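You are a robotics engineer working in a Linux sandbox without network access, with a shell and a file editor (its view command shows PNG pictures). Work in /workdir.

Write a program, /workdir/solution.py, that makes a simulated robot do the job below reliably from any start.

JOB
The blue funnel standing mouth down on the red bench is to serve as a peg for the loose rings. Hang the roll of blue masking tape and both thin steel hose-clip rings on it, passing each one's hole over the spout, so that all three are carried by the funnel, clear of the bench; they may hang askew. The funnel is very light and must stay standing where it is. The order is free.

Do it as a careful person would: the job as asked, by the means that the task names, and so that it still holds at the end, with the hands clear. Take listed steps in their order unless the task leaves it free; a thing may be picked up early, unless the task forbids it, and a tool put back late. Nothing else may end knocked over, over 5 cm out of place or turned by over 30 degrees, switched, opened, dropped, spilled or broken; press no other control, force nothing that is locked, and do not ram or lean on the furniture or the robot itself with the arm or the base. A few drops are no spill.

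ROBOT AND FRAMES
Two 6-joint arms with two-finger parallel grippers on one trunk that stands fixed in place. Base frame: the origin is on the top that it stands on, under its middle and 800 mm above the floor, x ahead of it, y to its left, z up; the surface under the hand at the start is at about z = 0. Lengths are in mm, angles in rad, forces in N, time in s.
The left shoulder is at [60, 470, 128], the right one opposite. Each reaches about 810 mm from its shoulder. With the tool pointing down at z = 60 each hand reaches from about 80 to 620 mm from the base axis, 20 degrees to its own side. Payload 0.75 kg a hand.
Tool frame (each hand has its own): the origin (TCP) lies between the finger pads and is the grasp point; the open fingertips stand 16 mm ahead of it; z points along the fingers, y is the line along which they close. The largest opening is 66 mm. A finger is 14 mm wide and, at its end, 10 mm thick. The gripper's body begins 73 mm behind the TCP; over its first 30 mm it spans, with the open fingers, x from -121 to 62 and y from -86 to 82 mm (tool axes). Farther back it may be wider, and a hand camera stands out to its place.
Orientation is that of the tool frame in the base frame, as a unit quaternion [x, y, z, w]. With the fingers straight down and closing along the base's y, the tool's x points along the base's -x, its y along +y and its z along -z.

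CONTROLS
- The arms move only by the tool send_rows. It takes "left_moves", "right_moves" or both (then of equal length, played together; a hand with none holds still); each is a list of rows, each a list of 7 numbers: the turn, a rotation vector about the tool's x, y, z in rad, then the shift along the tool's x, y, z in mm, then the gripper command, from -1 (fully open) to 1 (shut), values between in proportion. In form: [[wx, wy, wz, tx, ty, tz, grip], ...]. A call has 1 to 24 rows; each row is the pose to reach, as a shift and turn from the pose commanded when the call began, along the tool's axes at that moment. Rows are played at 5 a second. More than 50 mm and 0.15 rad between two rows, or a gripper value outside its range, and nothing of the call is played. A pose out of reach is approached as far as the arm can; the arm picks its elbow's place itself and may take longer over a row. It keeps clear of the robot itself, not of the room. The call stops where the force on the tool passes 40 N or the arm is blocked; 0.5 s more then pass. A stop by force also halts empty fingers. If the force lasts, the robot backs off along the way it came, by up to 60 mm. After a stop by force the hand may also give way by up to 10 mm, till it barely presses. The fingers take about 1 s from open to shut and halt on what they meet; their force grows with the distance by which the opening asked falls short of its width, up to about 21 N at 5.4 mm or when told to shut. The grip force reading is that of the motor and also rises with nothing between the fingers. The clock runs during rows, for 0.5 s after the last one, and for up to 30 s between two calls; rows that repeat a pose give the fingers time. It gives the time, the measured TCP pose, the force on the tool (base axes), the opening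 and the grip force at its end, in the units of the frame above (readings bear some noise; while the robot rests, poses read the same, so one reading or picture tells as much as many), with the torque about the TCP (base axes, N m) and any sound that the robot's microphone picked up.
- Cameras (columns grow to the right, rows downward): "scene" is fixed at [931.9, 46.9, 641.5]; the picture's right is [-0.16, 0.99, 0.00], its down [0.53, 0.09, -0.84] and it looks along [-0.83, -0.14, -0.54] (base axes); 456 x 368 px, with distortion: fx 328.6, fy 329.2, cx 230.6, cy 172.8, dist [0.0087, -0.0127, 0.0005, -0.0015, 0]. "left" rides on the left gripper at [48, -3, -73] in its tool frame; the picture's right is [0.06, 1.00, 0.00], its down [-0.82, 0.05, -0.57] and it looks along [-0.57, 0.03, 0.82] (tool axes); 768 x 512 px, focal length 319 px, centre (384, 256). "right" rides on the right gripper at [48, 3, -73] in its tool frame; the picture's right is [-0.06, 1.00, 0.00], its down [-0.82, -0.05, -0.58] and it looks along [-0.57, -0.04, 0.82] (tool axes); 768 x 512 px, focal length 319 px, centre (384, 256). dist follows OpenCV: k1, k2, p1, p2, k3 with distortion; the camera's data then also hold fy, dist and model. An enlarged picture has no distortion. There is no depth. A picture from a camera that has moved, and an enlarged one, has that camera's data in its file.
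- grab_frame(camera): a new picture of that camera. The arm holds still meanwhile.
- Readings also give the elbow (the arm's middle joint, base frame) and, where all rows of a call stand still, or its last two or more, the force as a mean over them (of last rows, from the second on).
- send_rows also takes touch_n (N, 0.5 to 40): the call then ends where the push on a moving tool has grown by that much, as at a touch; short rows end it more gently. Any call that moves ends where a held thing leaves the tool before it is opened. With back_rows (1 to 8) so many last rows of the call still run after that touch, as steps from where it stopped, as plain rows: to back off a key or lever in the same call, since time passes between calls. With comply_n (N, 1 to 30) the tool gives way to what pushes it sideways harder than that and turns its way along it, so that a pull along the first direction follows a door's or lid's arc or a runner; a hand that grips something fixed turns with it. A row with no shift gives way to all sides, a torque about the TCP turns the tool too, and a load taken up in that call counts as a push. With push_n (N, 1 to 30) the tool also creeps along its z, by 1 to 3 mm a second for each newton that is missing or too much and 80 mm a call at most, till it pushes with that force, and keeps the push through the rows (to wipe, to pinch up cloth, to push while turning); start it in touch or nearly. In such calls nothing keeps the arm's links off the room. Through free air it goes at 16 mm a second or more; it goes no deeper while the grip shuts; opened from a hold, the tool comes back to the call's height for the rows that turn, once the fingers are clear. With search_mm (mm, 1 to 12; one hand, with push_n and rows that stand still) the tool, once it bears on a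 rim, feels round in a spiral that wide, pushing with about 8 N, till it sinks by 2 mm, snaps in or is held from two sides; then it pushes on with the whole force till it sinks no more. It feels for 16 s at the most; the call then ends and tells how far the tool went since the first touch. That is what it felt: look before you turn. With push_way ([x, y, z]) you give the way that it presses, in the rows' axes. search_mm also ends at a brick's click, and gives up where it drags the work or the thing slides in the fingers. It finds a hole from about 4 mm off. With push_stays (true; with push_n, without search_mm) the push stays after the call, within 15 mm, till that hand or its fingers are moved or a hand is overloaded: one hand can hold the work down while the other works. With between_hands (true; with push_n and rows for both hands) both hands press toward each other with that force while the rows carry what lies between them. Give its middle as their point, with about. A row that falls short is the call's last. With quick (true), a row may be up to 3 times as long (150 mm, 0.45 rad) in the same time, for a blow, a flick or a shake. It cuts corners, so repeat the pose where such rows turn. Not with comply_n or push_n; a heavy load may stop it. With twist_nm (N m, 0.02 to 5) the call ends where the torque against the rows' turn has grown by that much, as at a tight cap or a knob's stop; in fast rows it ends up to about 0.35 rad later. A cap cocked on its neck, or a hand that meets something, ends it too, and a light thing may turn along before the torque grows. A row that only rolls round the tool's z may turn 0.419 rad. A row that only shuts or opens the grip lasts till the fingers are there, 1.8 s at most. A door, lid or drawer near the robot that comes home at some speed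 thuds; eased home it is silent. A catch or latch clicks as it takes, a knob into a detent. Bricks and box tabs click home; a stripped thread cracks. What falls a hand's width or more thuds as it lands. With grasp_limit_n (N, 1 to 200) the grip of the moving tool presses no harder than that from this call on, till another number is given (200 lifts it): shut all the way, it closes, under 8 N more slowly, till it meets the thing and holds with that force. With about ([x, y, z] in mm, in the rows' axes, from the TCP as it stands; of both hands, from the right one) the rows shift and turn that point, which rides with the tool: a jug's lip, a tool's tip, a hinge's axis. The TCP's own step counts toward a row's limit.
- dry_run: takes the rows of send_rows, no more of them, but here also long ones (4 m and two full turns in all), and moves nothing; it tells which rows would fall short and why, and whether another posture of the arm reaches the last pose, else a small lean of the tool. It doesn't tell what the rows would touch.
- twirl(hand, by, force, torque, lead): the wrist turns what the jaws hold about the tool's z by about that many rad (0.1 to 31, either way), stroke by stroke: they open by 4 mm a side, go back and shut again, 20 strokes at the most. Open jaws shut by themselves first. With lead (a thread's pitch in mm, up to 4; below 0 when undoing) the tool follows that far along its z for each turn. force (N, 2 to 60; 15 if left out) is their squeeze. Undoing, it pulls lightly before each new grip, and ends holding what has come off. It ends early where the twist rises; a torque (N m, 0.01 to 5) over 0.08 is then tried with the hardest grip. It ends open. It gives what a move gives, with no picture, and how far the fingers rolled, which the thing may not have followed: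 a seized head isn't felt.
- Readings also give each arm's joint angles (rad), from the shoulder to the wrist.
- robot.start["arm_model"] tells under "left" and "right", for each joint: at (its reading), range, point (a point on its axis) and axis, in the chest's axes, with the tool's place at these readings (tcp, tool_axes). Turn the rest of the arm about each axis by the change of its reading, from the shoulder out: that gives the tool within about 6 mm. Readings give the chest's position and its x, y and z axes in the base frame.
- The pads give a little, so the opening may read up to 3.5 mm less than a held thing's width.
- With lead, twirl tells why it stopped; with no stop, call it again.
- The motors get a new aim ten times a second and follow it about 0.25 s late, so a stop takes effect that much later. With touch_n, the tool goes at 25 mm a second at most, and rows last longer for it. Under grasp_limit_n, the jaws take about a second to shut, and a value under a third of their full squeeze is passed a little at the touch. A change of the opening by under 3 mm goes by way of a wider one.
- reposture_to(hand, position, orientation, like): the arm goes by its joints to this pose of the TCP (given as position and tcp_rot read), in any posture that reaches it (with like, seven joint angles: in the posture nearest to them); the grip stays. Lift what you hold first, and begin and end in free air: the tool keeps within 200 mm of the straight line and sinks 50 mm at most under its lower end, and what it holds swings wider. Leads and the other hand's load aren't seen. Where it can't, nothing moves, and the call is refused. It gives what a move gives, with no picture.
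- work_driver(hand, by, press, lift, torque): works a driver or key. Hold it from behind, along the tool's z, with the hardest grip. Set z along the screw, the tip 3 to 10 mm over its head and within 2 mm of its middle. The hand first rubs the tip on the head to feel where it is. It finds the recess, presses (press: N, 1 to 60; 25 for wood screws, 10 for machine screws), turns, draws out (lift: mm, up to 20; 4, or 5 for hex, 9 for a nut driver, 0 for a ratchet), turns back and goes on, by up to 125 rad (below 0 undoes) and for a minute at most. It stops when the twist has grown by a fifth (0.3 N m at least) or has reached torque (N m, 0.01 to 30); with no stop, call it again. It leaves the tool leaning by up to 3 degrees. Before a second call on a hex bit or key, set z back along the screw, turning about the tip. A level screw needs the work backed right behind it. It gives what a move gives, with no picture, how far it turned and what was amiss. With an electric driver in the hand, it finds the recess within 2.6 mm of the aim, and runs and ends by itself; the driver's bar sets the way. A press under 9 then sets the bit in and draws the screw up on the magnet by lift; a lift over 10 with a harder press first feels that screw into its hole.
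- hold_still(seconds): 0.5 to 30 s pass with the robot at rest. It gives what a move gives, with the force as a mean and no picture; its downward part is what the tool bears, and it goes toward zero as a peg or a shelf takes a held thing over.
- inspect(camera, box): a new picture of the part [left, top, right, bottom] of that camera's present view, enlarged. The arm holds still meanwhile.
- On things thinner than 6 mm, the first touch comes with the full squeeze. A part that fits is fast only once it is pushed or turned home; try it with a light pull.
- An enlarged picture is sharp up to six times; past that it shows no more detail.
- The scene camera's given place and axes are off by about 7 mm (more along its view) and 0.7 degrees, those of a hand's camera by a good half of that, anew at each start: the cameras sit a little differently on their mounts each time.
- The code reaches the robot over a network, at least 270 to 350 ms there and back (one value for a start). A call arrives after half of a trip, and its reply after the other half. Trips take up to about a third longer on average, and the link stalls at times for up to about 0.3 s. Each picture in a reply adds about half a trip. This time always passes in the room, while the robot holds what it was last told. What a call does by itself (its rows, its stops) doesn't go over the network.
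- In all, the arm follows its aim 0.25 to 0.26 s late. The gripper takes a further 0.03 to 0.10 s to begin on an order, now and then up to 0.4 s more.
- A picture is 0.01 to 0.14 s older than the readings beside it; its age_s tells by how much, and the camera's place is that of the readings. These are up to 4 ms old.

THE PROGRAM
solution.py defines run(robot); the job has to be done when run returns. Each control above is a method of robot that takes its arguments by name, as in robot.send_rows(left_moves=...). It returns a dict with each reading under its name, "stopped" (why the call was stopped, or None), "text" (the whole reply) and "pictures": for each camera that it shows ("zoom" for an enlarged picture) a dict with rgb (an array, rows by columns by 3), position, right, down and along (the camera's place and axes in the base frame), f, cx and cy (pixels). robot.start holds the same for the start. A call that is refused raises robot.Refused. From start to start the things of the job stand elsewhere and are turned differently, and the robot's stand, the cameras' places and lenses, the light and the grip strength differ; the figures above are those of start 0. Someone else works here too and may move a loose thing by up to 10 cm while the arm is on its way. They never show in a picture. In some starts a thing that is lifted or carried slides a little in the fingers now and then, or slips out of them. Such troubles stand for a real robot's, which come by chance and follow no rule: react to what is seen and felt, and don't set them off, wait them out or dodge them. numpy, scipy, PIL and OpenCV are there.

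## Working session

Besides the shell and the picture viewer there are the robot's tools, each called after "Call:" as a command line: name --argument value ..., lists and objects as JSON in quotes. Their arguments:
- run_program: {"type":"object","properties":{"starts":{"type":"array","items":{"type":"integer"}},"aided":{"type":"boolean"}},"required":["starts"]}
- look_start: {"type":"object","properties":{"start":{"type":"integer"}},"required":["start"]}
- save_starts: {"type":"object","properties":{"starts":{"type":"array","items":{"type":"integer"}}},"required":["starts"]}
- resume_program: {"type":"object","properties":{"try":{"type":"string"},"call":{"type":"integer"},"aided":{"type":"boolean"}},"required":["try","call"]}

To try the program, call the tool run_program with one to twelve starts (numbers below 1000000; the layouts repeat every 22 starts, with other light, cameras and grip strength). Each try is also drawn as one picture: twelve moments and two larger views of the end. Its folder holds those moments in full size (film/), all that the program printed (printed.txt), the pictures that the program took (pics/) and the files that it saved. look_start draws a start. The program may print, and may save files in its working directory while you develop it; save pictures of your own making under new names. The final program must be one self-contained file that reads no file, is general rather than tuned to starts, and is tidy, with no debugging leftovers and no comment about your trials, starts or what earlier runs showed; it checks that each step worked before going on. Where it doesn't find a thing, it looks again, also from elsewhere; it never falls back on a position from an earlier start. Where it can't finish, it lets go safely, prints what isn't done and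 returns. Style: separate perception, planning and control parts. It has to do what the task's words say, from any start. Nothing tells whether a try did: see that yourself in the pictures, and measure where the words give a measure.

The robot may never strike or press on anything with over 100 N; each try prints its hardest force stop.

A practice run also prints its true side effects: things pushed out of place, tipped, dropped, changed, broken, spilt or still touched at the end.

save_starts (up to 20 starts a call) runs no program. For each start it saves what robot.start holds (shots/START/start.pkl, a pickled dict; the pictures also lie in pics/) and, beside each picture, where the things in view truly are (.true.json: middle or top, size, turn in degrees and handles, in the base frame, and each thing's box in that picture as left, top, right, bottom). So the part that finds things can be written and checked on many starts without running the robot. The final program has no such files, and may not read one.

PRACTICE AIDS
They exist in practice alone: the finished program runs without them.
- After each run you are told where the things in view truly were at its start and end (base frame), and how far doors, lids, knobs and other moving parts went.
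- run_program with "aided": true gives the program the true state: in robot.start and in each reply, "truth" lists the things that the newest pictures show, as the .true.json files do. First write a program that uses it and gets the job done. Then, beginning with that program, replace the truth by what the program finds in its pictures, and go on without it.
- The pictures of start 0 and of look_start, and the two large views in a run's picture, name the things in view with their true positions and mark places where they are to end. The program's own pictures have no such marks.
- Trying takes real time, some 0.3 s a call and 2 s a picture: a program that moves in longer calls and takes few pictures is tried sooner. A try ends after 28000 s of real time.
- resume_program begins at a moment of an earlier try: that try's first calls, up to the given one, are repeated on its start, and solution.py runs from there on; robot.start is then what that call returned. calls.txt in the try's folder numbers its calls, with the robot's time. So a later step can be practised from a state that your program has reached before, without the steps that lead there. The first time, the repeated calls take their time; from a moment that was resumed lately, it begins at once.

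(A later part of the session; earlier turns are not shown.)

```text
Trying again: there is no way to take the hose clip.
Trying again: there is no way to take the hose clip.
Trying again: there is no way to take the hose clip.
Trying again: there is no way to take the hose clip.
Trying again: there is no way to take the hose clip.
Trying again: there is no way to take the hose clip.
Trying again: there is no way to take the hose clip.
Trying again: there is no way to take the hose clip.
Trying again: there is no way to take the hose clip.
Trying again: there is no way to take the hose clip.
Trying again: there is no way to take the hose clip.
Done: roll of tape, 1 of 1 seen hanging on the funnel.
Not done: hose clip, 1 of 2 seen hanging on the funnel.

start 92: the program ran to its end; ended at 764 s after 264 calls; force stops 0; side effects: none; picture: runs/045_start92/film.png
truly, at the start (base frame, mm): masking tape middle [241.0, 275.0, 13.0], turned -1.0 degrees; funnel middle [226.0, 85.0, 63.0], turned 15.0 degrees; hose clip middle [124.0, -68.0, 6.0], turned -133.0 degrees; hose clip middle [73.0, 254.0, 6.0], turned 54.0 degrees; old dirty brake caliper right sleeve middle [285.0, 379.0, 35.0], slid to 0.0 (shut 0.0, open 58.0); old dirty brake caliper bleed screw middle [333.0, 402.0, 39.0], turned to 0.0 degrees (shut 0.0, open 90.0); C-clamp screw middle [278.0, -477.0, 13.0], turned to 0.0 degrees (shut 0.0, open 16920.0); spray button middle [441.0, 523.0, 214.0], slid to -0.0 (shut 0.0, open 3.0); tin of brake grease middle [515.0, -430.0, 15.0], turned -80.0 degrees; old dirty brake caliper piston middle [263.0, 429.0, 37.0], slid to 8.4 (shut 0.0, open 16.0); pink shop rag middle [404.0, -605.0, 14.0]; old dirty brake caliper middle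 [264.0, 429.0, 36.0], turned -94.0 degrees; caliper guide pin middle [435.0, -329.0, 7.0], turned -99.0 degrees; C-clamp foot middle [274.0, -371.0, 13.0], slid to 0.0 (shut 0.0, open 118.0); measuring jug middle [605.0, -525.0, 73.0], turned -20.0 degrees; old dirty brake caliper left sleeve middle [292.0, 476.0, 35.0], slid to 0.0 (shut 0.0, open 58.0)
truly, at the end (base frame, mm): masking tape middle [215.0, 85.0, 47.0], turned -58.0 degrees; funnel middle [227.0, 86.0, 63.0], turned 16.0 degrees; hose clip middle [211.0, 74.0, 66.0], turned -38.0 degrees; hose clip middle [213.0, 91.0, 76.0], turned -159.0 degrees; old dirty brake caliper bleed screw middle [333.0, 402.0, 39.0], turned to 0.0 degrees (shut 0.0, open 90.0); old dirty brake caliper middle [264.0, 429.0, 36.0], turned -94.0 degrees; clean new outer brake pad middle [442.0, 407.0, 41.0], turned -110.0 degrees; C-clamp foot middle [274.0, -371.0, 13.0], slid to 0.0 (shut 0.0, open 118.0); blue C-clamp middle [307.0, -318.0, 13.0], turned -88.0 degrees; clean new inner brake pad middle [486.0, 391.0, 41.0], turned -110.0 degrees; C-clamp screw middle [278.0, -477.0, 13.0], turned to 0.0 degrees (shut 0.0, open 16920.0); grey-brown brake caliper middle [504.0, 384.0, 36.0], turned -110.0 degrees; caliper guide pin middle [435.0, -329.0, 7.0], turned -99.0 degrees; grey-brown brake caliper right sleeve middle [511.0, 329.0, 35.0], slid to 0.0 (shut 0.0, open 58.0); rusty worn brake pad middle [200.0, -305.0, 5.0], turned -82.0 degrees; lid middle [650.0, -385.0, 216.0], turned -82.0 degrees
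truly, parts that move: old dirty brake caliper right sleeve slides from 0 (shut) to 58 (open) mm: 0 at the start, 0 to 0 on the way, 0 at the end; old dirty brake caliper bleed screw turns from 0 (shut) to 90 (open) degrees: 0 at the start, 0 to 0 on the way, 0 at the end; C-clamp screw turns from 0 (shut) to 16920 (open) degrees: 0 at the start, 0 to 0 on the way, 0 at the end; spray button slides from 0 (shut) to 3 (open) mm: -0 at the start, -0 to -0 on the way, -0 at the end; old dirty brake caliper piston slides from 0 (shut) to 16 (open) mm: 8.4 at the start, 8.4 to 8.4 on the way, 8.4 at the end; C-clamp foot slides from 0 (shut) to 118 (open) mm: 0 at the start, 0 to 0 on the way, 0 at the end; old dirty brake caliper left sleeve slides from 0 (shut) to 58 (open) mm: 0 at the start, 0 to 0 on the way, 0 at the end; vernier slider slides from 0 (shut) to 150 (open) mm: 30 at the start, 30 to 30 on the way, 30 at the end
Trying again: stopped in row 10 (left hand): the held thing left the tool.
Done: roll of tape, 1 of 1 seen hanging on the funnel.
Done: hose clip, 2 of 2 seen hanging on the funnel.

start 93: the program ran to its end; ended at 409 s after 151 calls; force stops 0; side effects: none; picture: runs/045_start93/film.png
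truly, at the start (base frame, mm): masking tape middle [270.0, 250.0, 13.0], turned -90.0 degrees; funnel middle [223.0, 82.0, 63.0], turned -30.0 degrees; hose clip middle [119.0, -126.0, 6.0], turned -137.0 degrees; hose clip middle [86.0, 186.0, 6.0], turned -95.0 degrees; spray button middle [441.0, 523.0, 214.0], slid to -0.0 (shut 0.0, open 3.0); C-clamp screw middle [278.0, -477.0, 13.0], turned to 0.0 degrees (shut 0.0, open 16920.0); tin of brake grease middle [515.0, -430.0, 15.0], turned -80.0 degrees; pink shop rag middle [404.0, -605.0, 14.0]; old dirty brake caliper right sleeve middle [285.0, 379.0, 35.0], slid to 0.0 (shut 0.0, open 58.0); caliper guide pin middle [435.0, -329.0, 7.0], turned -99.0 degrees; old dirty brake caliper bleed screw middle [333.0, 402.0, 39.0], turned to 0.0 degrees (shut 0.0, open 90.0); old dirty brake caliper piston middle [263.0, 429.0, 37.0], slid to 8.4 (shut 0.0, open 16.0); C-clamp foot middle [274.0, -371.0, 13.0], slid to 0.0 (shut 0.0, open 118.0); measuring jug middle [605.0, -525.0, 73.0], turned -20.0 degrees; old dirty brake caliper middle [264.0, 429.0, 36.0], turned -94.0 degrees; blue C-clamp middle [307.0, -318.0, 13.0], turned -88.0 degrees
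truly, at the end (base frame, mm): masking tape middle [212.0, 89.0, 47.0], turned -162.0 degrees; funnel middle [224.0, 82.0, 63.0], turned -30.0 degrees; hose clip middle [224.0, 94.0, 75.0], turned 116.0 degrees; hose clip middle [210.0, 94.0, 65.0], turned -132.0 degrees; brake cleaner can middle [441.0, 523.0, 103.0], turned -160.0 degrees; old dirty brake caliper middle [264.0, 429.0, 36.0], turned -94.0 degrees; clean new outer brake pad middle [442.0, 407.0, 41.0], turned -110.0 degrees; C-clamp foot middle [274.0, -371.0, 13.0], slid to 0.0 (shut 0.0, open 118.0); blue C-clamp middle [307.0, -318.0, 13.0], turned -88.0 degrees; clean new inner brake pad middle [486.0, 391.0, 41.0], turned -110.0 degrees; C-clamp screw middle [278.0, -477.0, 13.0], turned to 0.0 degrees (shut 0.0, open 16920.0); caliper guide pin middle [435.0, -329.0, 7.0], turned -99.0 degrees; red charger clamp middle [643.0, 352.0, 235.0], turned 25.0 degrees; grey-brown brake caliper middle [504.0, 384.0, 36.0], turned -110.0 degrees; grey-brown brake caliper right sleeve middle [511.0, 329.0, 35.0], slid to 0.0 (shut 0.0, open 58.0); red clamp lever middle [640.0, 351.0, 208.0], turned to 5.7 degrees (shut 0.0, open 24.0)
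truly, parts that move: spray button slides from 0 (shut) to 3 (open) mm: -0 at the start, -0 to -0 on the way, -0 at the end; C-clamp screw turns from 0 (shut) to 16920 (open) degrees: 0 at the start, 0 to 0 on the way, 0 at the end; old dirty brake caliper right sleeve slides from 0 (shut) to 58 (open) mm: 0 at the start, 0 to 0 on the way, 0 at the end; old dirty brake caliper bleed screw turns from 0 (shut) to 90 (open) degrees: 0 at the start, 0 to 0 on the way, 0 at the end; old dirty brake caliper piston slides from 0 (shut) to 16 (open) mm: 8.4 at the start, 8.4 to 8.4 on the way, 8.4 at the end; C-clamp foot slides from 0 (shut) to 118 (open) mm: 0 at the start, 0 to 0 on the way, 0 at the end; old dirty brake caliper left sleeve slides from 0 (shut) to 58 (open) mm: 0 at the start, 0 to 0 on the way, 0 at the end; vernier slider slides from 0 (shut) to 150 (open) mm: 30 at the start, 30 to 30 on the way, 30 at the end
Trying again: the roll of tape is not where it was.
Done: roll of tape, 1 of 1 seen hanging on the funnel.
Done: hose clip, 2 of 2 seen hanging on the funnel.

start 94: the program ran to its end; ended at 318 s after 116 calls; force stops 0; side effects: none; picture: runs/045_start94/film.png
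truly, at the start (base frame, mm): masking tape middle [271.0, 263.0, 13.0], turned 78.0 degrees; funnel middle [253.0, 106.0, 63.0], turned 8.0 degrees; hose clip middle [117.0, -7.0, 6.0], turned -136.0 degrees; hose clip middle [64.0, 177.0, 6.0], turned -74.0 degrees; spray button middle [441.0, 523.0, 214.0], slid to -0.0 (shut 0.0, open 3.0); C-clamp screw middle [278.0, -477.0, 13.0], turned to 0.0 degrees (shut 0.0, open 16920.0); tin of brake grease middle [515.0, -430.0, 15.0], turned -80.0 degrees; pink shop rag middle [404.0, -605.0, 14.0]; caliper guide pin middle [435.0, -329.0, 7.0], turned -99.0 degrees; C-clamp foot middle [274.0, -371.0, 13.0], slid to 0.0 (shut 0.0, open 118.0); measuring jug middle [605.0, -525.0, 73.0], turned -20.0 degrees; blue C-clamp middle [307.0, -318.0, 13.0], turned -88.0 degrees; black worn brake pad middle [195.0, -480.0, 5.0], turned -97.0 degrees; brake fluid bottle middle [650.0, -385.0, 112.0], turned -82.0 degrees; brake cleaner can middle [441.0, 523.0, 103.0], turned -160.0 degrees; old dirty brake caliper bleed screw middle [333.0, 402.0, 39.0], turned to 0.0 degrees (shut 0.0, open 90.0)
truly, at the end (base frame, mm): masking tape middle [248.0, 104.0, 46.0], turned 47.0 degrees; funnel middle [259.0, 108.0, 63.0], turned 8.0 degrees; hose clip middle [251.0, 115.0, 75.0], turned 178.0 degrees; hose clip middle [247.0, 97.0, 65.0], turned -4.0 degrees; spray button middle [441.0, 523.0, 214.0], slid to -0.0 (shut 0.0, open 3.0); C-clamp screw middle [278.0, -477.0, 13.0], turned to 0.0 degrees (shut 0.0, open 16920.0); tin of brake grease middle [515.0, -430.0, 15.0], turned -80.0 degrees; pink shop rag middle [404.0, -605.0, 14.0]; caliper guide pin middle [435.0, -329.0, 7.0], turned -99.0 degrees; C-clamp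 foot middle [274.0, -371.0, 13.0], slid to 0.0 (shut 0.0, open 118.0); measuring jug middle [605.0, -525.0, 73.0], turned -20.0 degrees; blue C-clamp middle [307.0, -318.0, 13.0], turned -88.0 degrees; old dirty brake caliper bleed screw middle [333.0, 402.0, 39.0], turned to 0.0 degrees (shut 0.0, open 90.0); brake cleaner can middle [441.0, 523.0, 103.0], turned -160.0 degrees; old dirty brake caliper left sleeve middle [292.0, 476.0, 35.0], slid to 0.0 (shut 0.0, open 58.0); old dirty brake caliper middle [264.0, 429.0, 36.0], turned -94.0 degrees
truly, parts that move: spray button slides from 0 (shut) to 3 (open) mm: -0 at the start, -0 to -0 on the way, -0 at the end; C-clamp screw turns from 0 (shut) to 16920 (open) degrees: 0 at the start, 0 to 0 on the way, 0 at the end; C-clamp foot slides from 0 (shut) to 118 (open) mm: 0 at the start, 0 to 0 on the way, 0 at the end; old dirty brake caliper bleed screw turns from 0 (shut) to 90 (open) degrees: 0 at the start, 0 to 0 on the way, 0 at the end; old dirty brake caliper piston slides from 0 (shut) to 16 (open) mm: 8.4 at the start, 8.4 to 8.4 on the way, 8.4 at the end; old dirty brake caliper right sleeve slides from 0 (shut) to 58 (open) mm: 0 at the start, 0 to 0 on the way, 0 at the end; old dirty brake caliper left sleeve slides from 0 (shut) to 58 (open) mm: 0 at the start, 0 to 0 on the way, 0 at the end; vernier slider slides from 0 (shut) to 150 (open) mm: 30 at the start, 30 to 30 on the way, 30 at the end
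Done: roll of tape, 1 of 1 seen hanging on the funnel.
Done: hose clip, 2 of 2 seen hanging on the funnel.

start 95: the program ran to its end; ended at 316 s after 118 calls; force stops 0; side effects: none; picture: runs/045_start95/film.png
truly, at the start (base frame, mm): masking tape middle [280.0, 274.0, 13.0], turned 7.0 degrees; funnel middle [225.0, 56.0, 63.0], turned -24.0 degrees; hose clip middle [129.0, -65.0, 6.0], turned -93.0 degrees; hose clip middle [57.0, 262.0, 6.0], turned 56.0 degrees; spray button middle [441.0, 523.0, 214.0], slid to -0.0 (shut 0.0, open 3.0); C-clamp screw middle [278.0, -477.0, 13.0], turned to 0.0 degrees (shut 0.0, open 16920.0); tin of brake grease middle [515.0, -430.0, 15.0], turned -80.0 degrees; pink shop rag middle [404.0, -605.0, 14.0]; caliper guide pin middle [435.0, -329.0, 7.0], turned -99.0 degrees; measuring jug middle [605.0, -525.0, 73.0], turned -20.0 degrees; blue C-clamp middle [307.0, -318.0, 13.0], turned -88.0 degrees; brake cleaner can middle [441.0, 523.0, 103.0], turned -160.0 degrees; old dirty brake caliper bleed screw middle [333.0, 402.0, 39.0], turned to 0.0 degrees (shut 0.0, open 90.0); old dirty brake caliper piston middle [263.0, 429.0, 37.0], slid to 8.4 (shut 0.0, open 16.0); black worn brake pad middle [195.0, -480.0, 5.0], turned -97.0 degrees; old dirty brake caliper middle [264.0, 429.0, 36.0], turned -94.0 degrees
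truly, at the end (base frame, mm): masking tape middle [214.0, 64.0, 45.0], turned -55.0 degrees; funnel middle [225.0, 58.0, 63.0], turned -24.0 degrees; hose clip middle [206.0, 64.0, 65.0], turned -99.0 degrees; hose clip middle [224.0, 58.0, 74.0], turned 52.0 degrees; spray button middle [441.0, 523.0, 214.0], slid to -0.0 (shut 0.0, open 3.0); C-clamp screw middle [278.0, -477.0, 13.0], turned to 0.0 degrees (shut 0.0, open 16920.0); tin of brake grease middle [515.0, -430.0, 15.0], turned -80.0 degrees; pink shop rag middle [404.0, -605.0, 14.0]; caliper guide pin middle [435.0, -329.0, 7.0], turned -99.0 degrees; measuring jug middle [605.0, -525.0, 73.0], turned -20.0 degrees; blue C-clamp middle [307.0, -318.0, 13.0], turned -88.0 degrees; old dirty brake caliper bleed screw middle [333.0, 402.0, 39.0], turned to 0.0 degrees (shut 0.0, open 90.0); brake cleaner can middle [441.0, 523.0, 103.0], turned -160.0 degrees; old dirty brake caliper piston middle [263.0, 429.0, 37.0], slid to 8.4 (shut 0.0, open 16.0); black worn brake pad middle [195.0, -480.0, 5.0], turned -97.0 degrees; old dirty brake caliper middle [264.0, 429.0, 36.0], turned -94.0 degrees
truly, parts that move: spray button slides from 0 (shut) to 3 (open) mm: -0 at the start, -0 to -0 on the way, -0 at the end; C-clamp screw turns from 0 (shut) to 16920 (open) degrees: 0 at the start, 0 to 0 on the way, 0 at the end; old dirty brake caliper bleed screw turns from 0 (shut) to 90 (open) degrees: 0 at the start, 0 to 0 on the way, 0 at the end; old dirty brake caliper piston slides from 0 (shut) to 16 (open) mm: 8.4 at the start, 8.4 to 8.4 on the way, 8.4 at the end; old dirty brake caliper right sleeve slides from 0 (shut) to 58 (open) mm: 0 at the start, 0 to 0 on the way, 0 at the end; old dirty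 brake caliper left sleeve slides from 0 (shut) to 58 (open) mm: 0 at the start, 0 to 0 on the way, 0 at the end; C-clamp foot slides from 0 (shut) to 118 (open) mm: 0 at the start, 0 to 0 on the way, 0 at the end; vernier slider slides from 0 (shut) to 150 (open) mm: 30 at the start, 30 to 30 on the way, 30 at the end
Done: roll of tape, 1 of 1 seen hanging on the funnel.
Done: hose clip, 2 of 2 seen hanging on the funnel.

start 96: the program ran to its end; ended at 377 s after 142 calls; force stops 0; side effects: none; picture: runs/045_start96/film.png
truly, at the start (base frame, mm): masking tape middle [236.0, 262.0, 13.0], turned -175.0 degrees; funnel middle [201.0, 73.0, 63.0], turned -130.0 degrees; hose clip middle [139.0, -130.0, 6.0], turned -69.0 degrees; hose clip middle [100.0, 227.0, 6.0], turned -15.0 degrees; spray button middle [441.0, 523.0, 214.0], slid to -0.0 (shut 0.0, open 3.0); brake cleaner can middle [441.0, 523.0, 103.0], turned -160.0 degrees; C-clamp screw middle [278.0, -477.0, 13.0], turned to 0.0 degrees (shut 0.0, open 16920.0); tin of brake grease middle [515.0, -430.0, 15.0], turned -80.0 degrees; pink shop rag middle [404.0, -605.0, 14.0]; caliper guide pin middle [435.0, -329.0, 7.0], turned -99.0 degrees; old dirty brake caliper bleed screw middle [333.0, 402.0, 39.0], turned to 0.0 degrees (shut 0.0, open 90.0); C-clamp foot middle [274.0, -371.0, 13.0], slid to 0.0 (shut 0.0, open 118.0); measuring jug middle [605.0, -525.0, 73.0], turned -20.0 degrees; blue C-clamp middle [307.0, -318.0, 13.0], turned -88.0 degrees; old dirty brake caliper middle [264.0, 429.0, 36.0], turned -94.0 degrees; lid middle [650.0, -385.0, 216.0], turned -82.0 degrees
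truly, at the end (base frame, mm): masking tape middle [206.0, 82.0, 45.0], turned -131.0 degrees; funnel middle [198.0, 73.0, 63.0], turned -130.0 degrees; hose clip middle [202.0, 89.0, 74.0], turned -162.0 degrees; hose clip middle [211.0, 73.0, 65.0], turned 32.0 degrees; spray button middle [441.0, 523.0, 214.0], slid to -0.0 (shut 0.0, open 3.0); brake cleaner can middle [441.0, 523.0, 103.0], turned -160.0 degrees; old dirty brake caliper middle [264.0, 429.0, 36.0], turned -94.0 degrees; clean new outer brake pad middle [442.0, 407.0, 41.0], turned -110.0 degrees; C-clamp foot middle [274.0, -371.0, 13.0], slid to 0.0 (shut 0.0, open 118.0); blue C-clamp middle [307.0, -318.0, 13.0], turned -88.0 degrees; clean new inner brake pad middle [486.0, 391.0, 41.0], turned -110.0 degrees; C-clamp screw middle [278.0, -477.0, 13.0], turned to 0.0 degrees (shut 0.0, open 16920.0); caliper guide pin middle [435.0, -329.0, 7.0], turned -99.0 degrees; red charger clamp middle [643.0, 352.0, 235.0], turned 25.0 degrees; grey-brown brake caliper middle [504.0, 384.0, 36.0], turned -110.0 degrees; red clamp lever middle [640.0, 351.0, 208.0], turned to 5.7 degrees (shut 0.0, open 24.0)
truly, parts that move: spray button slides from 0 (shut) to 3 (open) mm: -0 at the start, -0 to -0 on the way, -0 at the end; C-clamp screw turns from 0 (shut) to 16920 (open) degrees: 0 at the start, 0 to 0 on the way, 0 at the end; old dirty brake caliper bleed screw turns from 0 (shut) to 90 (open) degrees: 0 at the start, 0 to 0 on the way, 0 at the end; C-clamp foot slides from 0 (shut) to 118 (open) mm: 0 at the start, 0 to 0 on the way, 0 at the end; old dirty brake caliper piston slides from 0 (shut) to 16 (open) mm: 8.4 at the start, 8.4 to 8.4 on the way, 8.4 at the end; old dirty brake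 caliper right sleeve slides from 0 (shut) to 58 (open) mm: 0 at the start, 0 to 0 on the way, 0 at the end; old dirty brake caliper left sleeve slides from 0 (shut) to 58 (open) mm: 0 at the start, 0 to 0 on the way, 0 at the end; vernier slider slides from 0 (shut) to 150 (open) mm: 30 at the start, 30 to 30 on the way, 30 at the end
Done: roll of tape, 1 of 1 seen hanging on the funnel.
Done: hose clip, 2 of 2 seen hanging on the funnel.

start 97: the program ran to its end; ended at 393 s after 144 calls; force stops 0; side effects: none; picture: runs/045_start97/film.png
truly, at the start (base frame, mm): masking tape middle [270.0, 450.0, 13.0], turned -90.0 degrees; funnel middle [178.0, 317.0, 63.0], turned -5.0 degrees; hose clip middle [59.0, 133.0, 6.0], turned -130.0 degrees; hose clip middle [48.0, 347.0, 6.0], turned -140.0 degrees; pink shop rag middle [404.0, -405.0, 14.0]; wire brush middle [305.0, -515.0, 20.0], turned -86.0 degrees; parts scale tare button middle [489.0, -555.0, 19.0], slid to -0.0 (shut 0.0, open 2.0); grease brush middle [410.0, -610.0, 5.0], turned -82.0 degrees; parts scale middle [575.0, -500.0, 9.0], turned -90.0 degrees; vernier gauge middle [207.0, -501.0, 3.0], turned -87.0 degrees; vernier slider middle [213.0, -455.0, 4.0], slid to 30.0 (shut 0.0, open 150.0); measuring jug middle [605.0, -325.0, 73.0], turned -20.0 degrees; C-clamp screw middle [278.0, -277.0, 13.0], turned to 0.0 degrees (shut 0.0, open 16920.0); tin of brake grease middle [515.0, -230.0, 15.0], turned -80.0 degrees; black worn brake pad middle [195.0, -280.0, 5.0], turned -97.0 degrees; spanner middle [365.0, -780.0, 4.0], turned -85.0 degrees
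truly, at the end (base frame, mm): masking tape middle [168.0, 316.0, 45.0], turned -126.0 degrees; funnel middle [179.0, 317.0, 63.0], turned -5.0 degrees; hose clip middle [159.0, 321.0, 65.0], turned -110.0 degrees; hose clip middle [164.0, 319.0, 77.0], turned -138.0 degrees; pink shop rag middle [404.0, -405.0, 14.0]; wire brush middle [305.0, -515.0, 20.0], turned -86.0 degrees; parts scale tare button middle [489.0, -555.0, 19.0], slid to -0.0 (shut 0.0, open 2.0); grease brush middle [410.0, -610.0, 5.0], turned -82.0 degrees; parts scale middle [575.0, -500.0, 9.0], turned -90.0 degrees; vernier gauge middle [207.0, -501.0, 3.0], turned -87.0 degrees; vernier slider middle [213.0, -455.0, 4.0], slid to 30.0 (shut 0.0, open 150.0); measuring jug middle [605.0, -325.0, 73.0], turned -20.0 degrees; C-clamp screw middle [278.0, -277.0, 13.0], turned to 0.0 degrees (shut 0.0, open 16920.0); tin of brake grease middle [515.0, -230.0, 15.0], turned -80.0 degrees; black charger clamp middle [497.0, 446.0, 12.0], turned 56.0 degrees; black worn brake pad middle [195.0, -280.0, 5.0], turned -97.0 degrees
truly, parts that move: parts scale tare button slides from 0 (shut) to 2 (open) mm: -0 at the start, -0 to -0 on the way, -0 at the end; vernier slider slides from 0 (shut) to 150 (open) mm: 30 at the start, 30 to 30 on the way, 30 at the end; C-clamp screw turns from 0 (shut) to 16920 (open) degrees: 0 at the start, 0 to 0 on the way, 0 at the end; old dirty brake caliper right sleeve slides from 0 (shut) to 58 (open) mm: 0 at the start, 0 to 0 on the way, 0 at the end; old dirty brake caliper bleed screw turns from 0 (shut) to 90 (open) degrees: 0 at the start, 0 to 0 on the way, 0 at the end; old dirty brake caliper piston slides from 0 (shut) to 16 (open) mm: 8.4 at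 the start, 8.4 to 8.4 on the way, 8.4 at the end; old rusty brake caliper left sleeve slides from 0 (shut) to 58 (open) mm: 0 at the start, 0 to 0 on the way, 0 at the end; old rusty brake caliper piston slides from 0 (shut) to 16 (open) mm: 8.4 at the start, 8.4 to 8.4 on the way, 8.4 at the end
Done: roll of tape, 1 of 1 seen hanging on the funnel.
Done: hose clip, 2 of 2 seen hanging on the funnel.

start 98: the program ran to its end; ended at 433 s after 174 calls; force stops 0; side effects: none; picture: runs/045_start98/film.png
truly, at the start (base frame, mm): masking tape middle [272.0, 426.0, 13.0], turned -164.0 degrees; funnel middle [235.0, 245.0, 63.0], turned 20.0 degrees; hose clip middle [20.0, 204.0, 6.0], turned 17.0 degrees; hose clip middle [154.0, 447.0, 6.0], turned -87.0 degrees; pink shop rag middle [404.0, -405.0, 14.0]; wire brush middle [305.0, -515.0, 20.0], turned -86.0 degrees; parts scale tare button middle [489.0, -555.0, 19.0], slid to -0.0 (shut 0.0, open 2.0); grease brush middle [410.0, -610.0, 5.0], turned -82.0 degrees; parts scale middle [575.0, -500.0, 9.0], turned -90.0 degrees; vernier gauge middle [207.0, -501.0, 3.0], turned -87.0 degrees; vernier slider middle [213.0, -455.0, 4.0], slid to 30.0 (shut 0.0, open 150.0); measuring jug middle [605.0, -325.0, 73.0], turned -20.0 degrees; C-clamp screw middle [278.0, -277.0, 13.0], turned to 0.0 degrees (shut 0.0, open 16920.0); old dirty brake caliper right sleeve middle [285.0, 579.0, 35.0], slid to 0.0 (shut 0.0, open 58.0); tin of brake grease middle [515.0, -230.0, 15.0], turned -80.0 degrees; old dirty brake caliper bleed screw middle [333.0, 602.0, 39.0], turned to 0.0 degrees (shut 0.0, open 90.0)
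truly, at the end (base frame, mm): masking tape middle [227.0, 243.0, 47.0], turned 64.0 degrees; funnel middle [239.0, 245.0, 63.0], turned 20.0 degrees; hose clip middle [236.0, 236.0, 66.0], turned 57.0 degrees; hose clip middle [226.0, 237.0, 76.0], turned -70.0 degrees; pink shop rag middle [404.0, -405.0, 14.0]; wire brush middle [305.0, -515.0, 20.0], turned -86.0 degrees; parts scale tare button middle [489.0, -555.0, 19.0], slid to -0.0 (shut 0.0, open 2.0); grease brush middle [410.0, -610.0, 5.0], turned -82.0 degrees; parts scale middle [575.0, -500.0, 9.0], turned -90.0 degrees; vernier gauge middle [207.0, -501.0, 3.0], turned -87.0 degrees; vernier slider middle [213.0, -455.0, 4.0], slid to 30.0 (shut 0.0, open 150.0); measuring jug middle [605.0, -325.0, 73.0], turned -20.0 degrees; C-clamp screw middle [278.0, -277.0, 13.0], turned to 0.0 degrees (shut 0.0, open 16920.0); tin of brake grease middle [515.0, -230.0, 15.0], turned -80.0 degrees; black charger clamp middle [497.0, 446.0, 12.0], turned 56.0 degrees; black worn brake pad middle [195.0, -280.0, 5.0], turned -97.0 degrees
truly, parts that move: parts scale tare button slides from 0 (shut) to 2 (open) mm: -0 at the start, -0 to -0 on the way, -0 at the end; vernier slider slides from 0 (shut) to 150 (open) mm: 30 at the start, 30 to 30 on the way, 30 at the end; C-clamp screw turns from 0 (shut) to 16920 (open) degrees: 0 at the start, 0 to 0 on the way, 0 at the end; old dirty brake caliper right sleeve slides from 0 (shut) to 58 (open) mm: 0 at the start, 0 to 0 on the way, 0 at the end; old dirty brake caliper bleed screw turns from 0 (shut) to 90 (open) degrees: 0 at the start, 0 to 0 on the way, 0 at the end; old dirty brake caliper piston slides from 0 (shut) to 16 (open) mm: 8.4 at the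 start, 8.4 to 8.4 on the way, 8.4 at the end; old rusty brake caliper bleed screw turns from 0 (shut) to 90 (open) degrees: 0 at the start, 0 to 0 on the way, 0 at the end; old rusty brake caliper left sleeve slides from 0 (shut) to 58 (open) mm: 0 at the start, 0 to 0 on the way, 0 at the end
Trying again: the hose clip is held only by its edge.
Trying again: the hose clip is not in the fingers.
Done: roll of tape, 1 of 1 seen hanging on the funnel.
Done: hose clip, 2 of 2 seen hanging on the funnel.

start 99: the program ran to its end; ended at 437 s after 170 calls; force stops 1, the hardest at 46 N; side effects: none; picture: runs/045_start99/film.png
truly, at the start (base frame, mm): masking tape middle [270.0, 450.0, 13.0], turned -90.0 degrees; funnel middle [211.0, 253.0, 63.0], turned 97.0 degrees; hose clip middle [9.0, 233.0, 6.0], turned 29.0 degrees; hose clip middle [167.0, 431.0, 6.0], turned -43.0 degrees; pink shop rag middle [404.0, -405.0, 14.0]; wire brush middle [305.0, -515.0, 20.0], turned -86.0 degrees; parts scale tare button middle [489.0, -555.0, 19.0], slid to -0.0 (shut 0.0, open 2.0); grease brush middle [410.0, -610.0, 5.0], turned -82.0 degrees; parts scale middle [575.0, -500.0, 9.0], turned -90.0 degrees; vernier gauge middle [207.0, -501.0, 3.0], turned -87.0 degrees; vernier slider middle [213.0, -455.0, 4.0], slid to 30.0 (shut 0.0, open 150.0); measuring jug middle [605.0, -325.0, 73.0], turned -20.0 degrees; C-clamp screw middle [278.0, -277.0, 13.0], turned to 0.0 degrees (shut 0.0, open 16920.0); tin of brake grease middle [515.0, -230.0, 15.0], turned -80.0 degrees; black worn brake pad middle [195.0, -280.0, 5.0], turned -97.0 degrees; old rusty brake caliper left sleeve middle [293.0, 118.0, 35.0], slid to 0.0 (shut 0.0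, open 58.0)
truly, at the end (base frame, mm): masking tape middle [206.0, 241.0, 46.0], turned 156.0 degrees; funnel middle [210.0, 252.0, 63.0], turned 97.0 degrees; hose clip middle [219.0, 246.0, 74.0], turned 107.0 degrees; hose clip middle [200.0, 242.0, 66.0], turned -80.0 degrees; pink shop rag middle [404.0, -405.0, 14.0]; wire brush middle [305.0, -515.0, 20.0], turned -86.0 degrees; parts scale tare button middle [489.0, -555.0, 19.0], slid to -0.0 (shut 0.0, open 2.0); grease brush middle [410.0, -610.0, 5.0], turned -82.0 degrees; parts scale middle [575.0, -500.0, 9.0], turned -90.0 degrees; vernier gauge middle [207.0, -501.0, 3.0], turned -87.0 degrees; vernier slider middle [213.0, -455.0, 4.0], slid to 30.0 (shut 0.0, open 150.0); measuring jug middle [605.0, -325.0, 73.0], turned -20.0 degrees; C-clamp screw middle [278.0, -277.0, 13.0], turned to 0.0 degrees (shut 0.0, open 16920.0); tin of brake grease middle [515.0, -230.0, 15.0], turned -80.0 degrees; black charger clamp middle [497.0, 446.0, 12.0], turned 56.0 degrees; black worn brake pad middle [195.0, -280.0, 5.0], turned -97.0 degrees
truly, parts that move: parts scale tare button slides from 0 (shut) to 2 (open) mm: -0 at the start, -0 to -0 on the way, -0 at the end; vernier slider slides from 0 (shut) to 150 (open) mm: 30 at the start, 30 to 30 on the way, 30 at the end; C-clamp screw turns from 0 (shut) to 16920 (open) degrees: 0 at the start, 0 to 0 on the way, 0 at the end; old rusty brake caliper left sleeve slides from 0 (shut) to 58 (open) mm: 0 at the start, 0 to 0 on the way, 0 at the end; old dirty brake caliper right sleeve slides from 0 (shut) to 58 (open) mm: 0 at the start, 0 to 0 on the way, 0 at the end; old dirty brake caliper bleed screw turns from 0 (shut) to 90 (open)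 degrees: 0 at the start, 0 to 0 on the way, 0 at the end; old dirty brake caliper piston slides from 0 (shut) to 16 (open) mm: 8.4 at the start, 8.4 to 8.4 on the way, 8.4 at the end; old rusty brake caliper piston slides from 0 (shut) to 16 (open) mm: 8.4 at the start, 8.4 to 8.4 on the way, 8.4 at the end
Trying again: stopped in row 1 (left hand): the force on the tool passed its limit at 46 N (the readings are from after the stop).
Trying again: the hose clip is held only by its edge.
Done: roll of tape, 1 of 1 seen hanging on the funnel.
Done: hose clip, 2 of 2 seen hanging on the funnel.

start 102: the program ran to its end; ended at 714 s after 248 calls; force stops 0; side effects: none; picture: runs/045_start102/film.png
truly, at the start (base frame, mm): masking tape middle [270.0, 250.0, 13.0], turned -90.0 degrees; funnel middle [228.0, 86.0, 63.0], turned 88.0 degrees; hose clip middle [124.0, -127.0, 6.0], turned 14.0 degrees; hose clip middle [34.0, 173.0, 6.0], turned 55.0 degrees; C-clamp screw middle [278.0, -477.0, 13.0], turned to 0.0 degrees (shut 0.0, open 16920.0); tin of brake grease middle [515.0, -430.0, 15.0], turned -80.0 degrees; pink shop rag middle [404.0, -605.0, 14.0]; caliper guide pin middle [435.0, -329.0, 7.0], turned -99.0 degrees; C-clamp foot middle [274.0, -371.0, 13.0], slid to 0.0 (shut 0.0, open 118.0); measuring jug middle [605.0, -525.0, 73.0], turned -20.0 degrees; blue C-clamp middle [307.0, -318.0, 13.0], turned -88.0 degrees; old dirty brake caliper bleed screw middle [333.0, 402.0, 39.0], turned to 0.0 degrees (shut 0.0, open 90.0); brake cleaner can middle [441.0, 523.0, 103.0], turned -160.0 degrees; lid middle [650.0, -385.0, 216.0], turned -82.0 degrees; clean new outer brake pad middle [442.0, 407.0, 41.0],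 turned -110.0 degrees; red charger clamp middle [643.0, 352.0, 235.0], turned 25.0 degrees
truly, at the end (base frame, mm): masking tape middle [229.0, 75.0, 46.0], turned -143.0 degrees; funnel middle [233.0, 86.0, 63.0], turned 88.0 degrees; hose clip middle [224.0, 72.0, 65.0], turned -82.0 degrees; hose clip middle [227.0, 66.0, 75.0], turned -4.0 degrees; brake cleaner can middle [441.0, 523.0, 103.0], turned -160.0 degrees; old dirty brake caliper middle [264.0, 429.0, 36.0], turned -94.0 degrees; clean new outer brake pad middle [442.0, 407.0, 41.0], turned -110.0 degrees; C-clamp foot middle [274.0, -371.0, 13.0], slid to 0.0 (shut 0.0, open 118.0); blue C-clamp middle [307.0, -318.0, 13.0], turned -88.0 degrees; clean new inner brake pad middle [486.0, 391.0, 41.0], turned -110.0 degrees; C-clamp screw middle [278.0, -477.0, 13.0], turned to 0.0 degrees (shut 0.0, open 16920.0); red charger clamp middle [643.0, 352.0, 235.0], turned 25.0 degrees; caliper guide pin middle [435.0, -329.0, 7.0], turned -99.0 degrees; grey-brown brake caliper middle [504.0, 384.0, 36.0], turned -110.0 degrees; red clamp lever middle [640.0, 351.0, 208.0], turned to 5.7 degrees (shut 0.0, open 24.0); grey-brown brake caliper right sleeve middle [511.0, 329.0, 35.0], slid to 0.0 (shut 0.0, open 58.0)
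truly, parts that move: C-clamp screw turns from 0 (shut) to 16920 (open) degrees: 0 at the start, 0 to 0 on the way, 0 at the end; C-clamp foot slides from 0 (shut) to 118 (open) mm: 0 at the start, 0 to 0 on the way, 0 at the end; old dirty brake caliper bleed screw turns from 0 (shut) to 90 (open) degrees: 0 at the start, 0 to 0 on the way, 0 at the end; old dirty brake caliper piston slides from 0 (shut) to 16 (open) mm: 8.4 at the start, 8.4 to 8.4 on the way, 8.4 at the end; old dirty brake caliper right sleeve slides from 0 (shut) to 58 (open) mm: 0 at the start, 0 to 0 on the way, 0 at the end; old dirty brake caliper left sleeve slides from 0 (shut) to 58 (open) mm: 0 at the start, 0 to 0 on the way, 0 at the end; old rusty brake caliper left sleeve slides from 0 (shut) to 58 (open) mm: 0 at the start, 0 to 0 on the way, 0 at the end; old rusty brake caliper piston slides from 0 (shut) to 16 (open) mm: 8.4 at the start, 8.4 to 8.4 on the way, 8.4 at the end
Trying again: the roll of tape is not where it was.
Trying again: the hose clip is not seen on the funnel.
Trying again: the hose clip is not where it was.
Done: roll of tape, 1 of 1 seen hanging on the funnel.
Not done: hose clip, 1 of 2 seen hanging on the funnel.
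```

```bash
cd /workdir; n=$(grep -n "not in the fingers" runs/045_start91/log.txt | head -1 | cut -d: -f1); sed -n "$((n-52)),$((n+62))p" runs/045_start91/log.txt | grep -v "^     err" | cut -c1-170
```

```text
     fit clip s=0.34 at [325.9 111.4   4.6] tilt [11.2  0.7] | in tool [-140.    11.2  254. ] [-4.9  3.9]
  #12 look 6 zoom
  #13 rows l n=16 d=[ -41.4 -123.9   37.9] t=47.2 p=[215.    5.5 229.2] w=66.0 F=[-4. 11. -4.] 
  #14 look 7 
< survey  cpu 27.2
> hemmed_in 
< hemmed_in  cpu 2.0
> pick hose clip 
> look_with_funnel hose clip 
  #15 rows l n=14 d=[286.4  17.4 -47.7] t=58.0 p=[141.6 279.5 203.2] w=66.0 F=[  5. -11.   4.] 
  #16 look 8 
     fit spout at [152.3 236.1 124.4] | in tool [-71.3  -7.2  54.7]
  #17 look 9 zoom
     fit clip s=0.81 at [109.  346.1  -1.9] tilt [-2.3  1.7] | in tool [-13.4  -2.  217.3] [25.1 -1.9]
< look_with_funnel  cpu 2.4
> choose_grasp hose clip 
  #18 dry left hand would fall short: row 12, 13, 14, 15, 16, 17, 18, 19, 20, 21 (row 12: the arm would meet the robot's body; short by 4.0 
< choose_grasp yaw -1.69 pitch -0.30 off 0 room -4 cpu 0.8
  #19 rows l n=12 d=[ 11.7 -26.   96.3] t=65.9 p=[ 97.5 314.7 123.4] w=66.0 F=[ 1. -2.  6.] 
  #20 look 10 
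  #21 look 11 zoom
     fit clip s=0.79 at [102.7 339.7   0.9] tilt [-0.6 -0.3] | in tool [-11.9   1.1 124.1] [16.6 -0.1]
> choose_grasp hose clip 
< choose_grasp yaw -1.56 pitch -0.30 off 0 room 16 cpu 0.7
  #23 rows l n=3 d=[-16.7   6.   -9.2] t=72.0 p=[100.4 300.3 123.2] w=66.0 F=[-3. 10. -3.] 
  #24 look 12 zoom
     fit clip s=0.79 at [103.7 339.9   0.1] tilt [-2.4  2. ] | in tool [  1.9   0.9 129.2] [18.8 -1.6]
  #25 rows l n=8 d=[12.4 -3.5 70.2] t=76.6 p=[ 98.  327.8  63. ] w=66.0 F=[ 2. -6.  5.] 
  #26 look 13 zoom
     fit clip s=0.79 at [ 98.2 340.    0.6] tilt [-1.5  1.3] | in tool [-4.4 -3.4 63.1] [16.5  1.5]
  #27 rows l n=4 d=[-3.4 -3.3 22.7] t=80.8 p=[ 96.8 329.8  40.6] w=66.0 F=[-0. -2.  7.] 
  #28 look 14 zoom
     fit clip s=0.80 at [ 96.6 340.2   0.3] tilt [-1.7  0.8] | in tool [-0.4 -1.6 41.7] [16.   0.1]
  #29 rows l n=4 d=[ 0.7  0.5 23.6] t=85.3 p=[ 97.3 336.3  18.5] w=66.0 F=[ 2. -2.  7.] 
  #30 look 15 zoom
     fit clip s=0.81 at [ 94.8 340.4  -0.3] tilt [-2.2  2.1] | in tool [-0.9 -3.6 18.9] [18.1 -0.1]
  #31 rows l n=2 d=[-1.3 -3.3 -2.4] t=89.0 p=[ 94.6 336.7  17.6] w=66.0 F=[  1. -10.  -3.] 
  #32 look 16 zoom
     fit clip s=0.81 at [ 94.7 339.8  -0.2] tilt [-2.3  1.9] | in tool [-0.9 -0.7 18.1] [17.   0.1]
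     can_close off 1.2 -0.7 0.0
  #33 rows l n=3 d=[0. 0. 0.] t=93.2 p=[ 93.7 336.4  17.4] w=39.2 F=[ 1. -9. -1.] 
  #34 rows l n=7 d=[ -3.   -0.1 -38.7] t=95.5 p=[ 91.8 329.2  50.7] w=30.0 F=[ 2.  1. -9.] 
      truth hose clip [ -4. 174.   6.] t0 [ 83. 355.  11.] t6
PRINT Trying again: the hose clip is not in the fingers.
> let_go
  #35 rows l n=3 d=[0. 0. 0.] t=97.5 p=[ 91.8 328.1  51.1] w=66.1 F=[-1. -1. -7.] 
      truth hose clip [ -4. 174.   6.] t0 [ 81. 361.   6.] t0
  #36 rows l n=13 d=[  0.6  -0.9 -90.5] t=101.0 p=[ 87.6 305.1 137. ] w=66.1 F=[ 1.  0. -8.] 
  #37 rows l n=6 d=[ 17.1   1.8 -60.9] t=103.1 p=[ 86.8 304.4 201.1] w=66.1 F=[-2. -0. -9.] 
< let_go  cpu 0.0
  #38 look 17 
     fit funnel s=0.75 at [159.7 228.6   5.5] tilt [-4.1  0.8] | in tool [-125.3   65.4  170.6] [15.9 -2.1]
     fit clip s=0.93 at [ 13.  167.2  -3. ] tilt [-1.   0.8] | in tool [-184.9  -81.7  157.5] [16.  1.]
     fit clip s=0.53 at [102.2 353.1   2.2] tilt [-0.  -1.1] | in tool [ -5.3   8.2 204.8] [14.1  2. ]
  #39 look 18 zoom
     fit clip s=0.56 at [102.5 352.7   2.5] tilt [-1.1  0.1] | in tool [ -4.5   8.1 205.6] [15.1  1. ]
> hemmed_in 
< hemmed_in  cpu 3.7
> hemmed_in 
< hemmed_in  cpu 2.0
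> pick hose clip 
> look_with_funnel hose clip 
  #40 rows l n=9 d=[-35.8  52.9  -4.4] t=118.9 p=[140.4 269.5 201. ] w=66.1 F=[-5. 10. -8.] 
  #41 look 19 
     fit spout at [152.2 235.8 125.8] | in tool [-62.8  -1.6  54.1]
  #42 look 20 zoom
     fit clip s=0.59 at [104.4 360.   -1.8] tilt [-1.8  0.5] | in tool [  7.5  -1.  225. ] [24.2 -1.3]
< look_with_funnel  cpu 1.8
> choose_grasp hose clip 
  #43 dry left hand would fall short: row 11, 12, 13, 14, 15, 16, 17, 18, 19, 20, 21 (row 11: the arm would meet the robot's body; short by 
< choose_grasp yaw -1.68 pitch -0.42 off 0 room -6 cpu 0.8
  #44 rows l n=13 d=[ 18.8 -26.2 102.5] t=126.4 p=[ 94.7 309.8 119.3] w=66.1 F=[ 0. -2.  6.] 
  #45 look 21 
  #46 look 22 zoom
     fit clip s=0.60 at [ 97.6 353.9   0.2] tilt [-1.6 -0.1] | in tool [ -7.7  -3.1 126.4] [22.9 -1.2]
> choose_grasp hose clip 
  #47 dry left hand would fall short: row 14, 15, 16, 17, 18, 19, 20, 21 (row 14: the arm would meet the robot's body; short by 4.0 mm and 0
< choose_grasp yaw -1.73 pitch -0.42 off 0 room 0 cpu 0.7
  #48 rows l n=3 d=[-25.4  -4.6 -13.7] t=132.6 p=[ 86.4 287.3 117.2] w=66.1 F=[ 1. 11. -2.] 
  #49 look 23 zoom
     fit clip s=0.56 at [ 98.1 351.6  -0.3] tilt [-2.1  1. ] | in tool [ 11.9  -3.6 133.8] [24.2 -0.3]
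  #50 rows l n=8 d=[ 6.3 -1.5 69. ] t=136.7 p=[ 92.  315.5  60.1] w=66.1 F=[-1. -2.  6.] 
  #51 look 24 zoom
     fit clip s=0.58 at [ 93.4 353.3  -0.4] tilt [-0.9 -0.1] | in tool [10.4 -7.8 70.2] [22.7  1.6]
  #52 rows l n=4 d=[-1.4 -1.7 24.4] t=141.4 p=[ 93.9 323.7  37.4] w=66.1 F=[-2. -3.  7.] 
  #53 look 25 zoom
     fit clip s=0.58 at [ 91.9 354.   -0.7] tilt [-0.3 -0.5] | in tool [12.1 -8.3 46.7] [22.7  1.3]
  #54 rows l n=4 d=[ 5.8 -4.2 25.5] t=145.7 p=[ 92.5 341.   16.6] w=66.1 F=[-1. -3.  8.] 
  #55 rows l n=2 d=[-5.1  1.7 -2.9] t=147.0 p=[ 92.8 340.1  16.1] w=65.6 F=[-4. 10. 14.] 
  #56 look 26 zoom
     fit clip s=0.54 at [ 90.9 355.1  -1.1] tilt [-0.  -0.1] | in tool [ 6.2 -4.7 21.9] [24.3  0.5]
     can_close off -8.1 -4.5 -0.0
  #57 dry left hand would fall short: row 16, 17, 18, 19, 20, 21, 22, 23 (row 16: the arm would meet the robot's body; short by 4.0 mm and 0
  #58 rows l n=3 d=[ 8.4  0.4 -3.7] t=151.4 p=[ 94.8 340.   19.4] w=65.9 F=[  0. -12.  -2.] 
      truth hose clip [ -4. 174.   6.] t0 [ 83. 362.   6.] t0
  #60 rows l n=3 d=[ 4.4 -3.2  5.2] t=153.0 p=[ 94.8 340.4  19.9] w=65.9 F=[ 1. -3. -3.] 
    TEXT ["left hand out of reach, approached as far as the arm can: row 2 (row 2: the arm would meet the robot's body; short by 7.0 mm and 0.087 rad)"]
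```

```bash
cd /workdir; n=$(grep -n "passed its limit" runs/045_start99/log.txt | head -1 | cut -d: -f1); sed -n "$((n-40)),$((n+8))p" runs/045_start99/log.txt | cut -c1-170
```

```text
      truth masking tape [206. 241.  46.] t7
  #44 rows l n=13 d=[ -2.2   0.6 -96.2] t=120.2 p=[151.  264.4 144.3] w=25.4 F=[ 3. -2. -8.] 
     err [-0.5 -0.6 -1.1] [ 0.   0.  -0.1]
  #45 rows l n=6 d=[  0.3   7.4 -55.3] t=122.3 p=[150.  264.6 200.1] w=25.4 F=[ 2. -3. -8.] 
     err [-1.   0.2  0.1] [-0.3 -0.2 -0.1]
  #46 rows l n=3 d=[0. 0. 0.] t=124.4 p=[149.6 264.4 200.6] w=65.3 F=[-1. -3. -6.] 
< let_go  cpu 0.1
> inspect_funnel roll of tape
  #47 rows l n=15 d=[-17.4  83.6   2.4] t=128.3 p=[229.  236.8 216.6] w=65.3 F=[-8.  9. -5.] 
     err [ 0.5 -0.2  3.3] [-0.5 -0.1  0.1]
  #48 look 16 zoom
     fit spout at [212.3 253.6 126.2] | in tool [-15.4  -3.9  92.3]
< inspect_funnel True cpu 4.2
> pick hose clip 
> choose_grasp hose clip 
< choose_grasp yaw -0.45 pitch -0.15 off 0 room 16 cpu 1.3
  #50 rows l n=13 d=[  73.8 -161.9  134.6] t=139.4 p=[ 29.  237.8 125.4] w=65.3 F=[-1. -0.  7.] 
     err [ 1.8  1.2 -1.3] [-0.1 -0.3  0.3]
  #51 look 17 
  #52 look 18 zoom
     fit clip s=0.89 at [ 16.5 253.1   4.8] tilt [0.9 2. ] | in tool [  0.7   7.7 121.4] [8.3 2.3]
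> choose_grasp hose clip 
< choose_grasp yaw -0.56 pitch -0.15 off 0 room 16 cpu 1.4
  #54 rows l n=3 d=[-0.2 17.3 -8.5] t=144.7 p=[ 37.4 250.8 128.3] w=65.3 F=[ -1. -11.  -1.] 
     err [ 0.1  0.5 -3.6] [ 0.4 -0.4  0. ]
  #55 look 19 zoom
     fit clip s=0.88 at [ 15.9 252.4   3.9] tilt [1.3 7. ] | in tool [  1.   -7.1 126.2] [10.7  5. ]
  #56 rows l n=8 d=[ 5.4 12.  68.8] t=148.9 p=[ 29.6 267.7  66.2] w=65.3 F=[2. 1. 7.] 
     err [ 0.6  0.5 -0.7] [-0.2  0.1 -0. ]
  #57 look 20 zoom
     fit clip s=0.92 at [ 16.9 250.1   0.8] tilt [-0.4 -0.2] | in tool [ -5.9 -13.8  67.2] [ 6.2 -7.2]
  #58 rows l n=5 d=[-12.1 -21.2  24.9] t=153.7 p=[ 24.4 245.2  40.9] w=65.3 F=[ 2.  9. -1.] 
     err [ 1.7 -0.6  0.3] [-0.3 -0.8 -0.3]
  #59 look 21 zoom
     fit clip s=0.90 at [ 17.8 248.9   3.7] tilt [ 0.4 -0.2] | in tool [ 2.6 -1.2 38. ] [7.2 0.5]
  #60 rows l n=3 d=[ 0.8  4.  23.3] t=157.3 p=[ 22.9 247.2  20.4] w=65.4 F=[-1. -1. 11.] 
     err [ 1.4  0.7 -1.2] [ 0.1 -0.4  0.2]
  #61 look 22 zoom
     fit clip s=0.89 at [ 17.7 247.5   3.4] tilt [ 0.5 -0.5] | in tool [ 2.1 -3.  17.6] [8.2 0.2]
     can_close off -0.4 -2.9 0.8
  #62 rows l n=3 d=[0. 0. 0.] t=161.6 p=[ 27.1 254.2  19.8] w=41.4 F=[-1.  1. -0.] stopped in row 1 (left hand): the force on the tool passed its limit at 46 N (the readi
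    TEXT []
      truth hose clip [ 16. 241.   7.] t0 [167. 431.   6.] t0
PRINT Trying again: stopped in row 1 (left hand): the force on the tool passed its limit at 46 N (the readings are from after the stop).
> put_down
  #63 rows l n=11 d=[  28.9    5.9 -183. ] t=167.6 p=[ 27.  253.4 198.3] w=40.9 F=[ 1. -4. -9.] 
      truth hose clip [ 15. 239. 185.] t0 [167. 431.   6.] t0
     err [-0.1 -0.8 -1.7] [ 0.5 -0.   0.3]
  #64 reposture [ 27.  253.4 198.3] [ 27.  253.4 198.5] None
```

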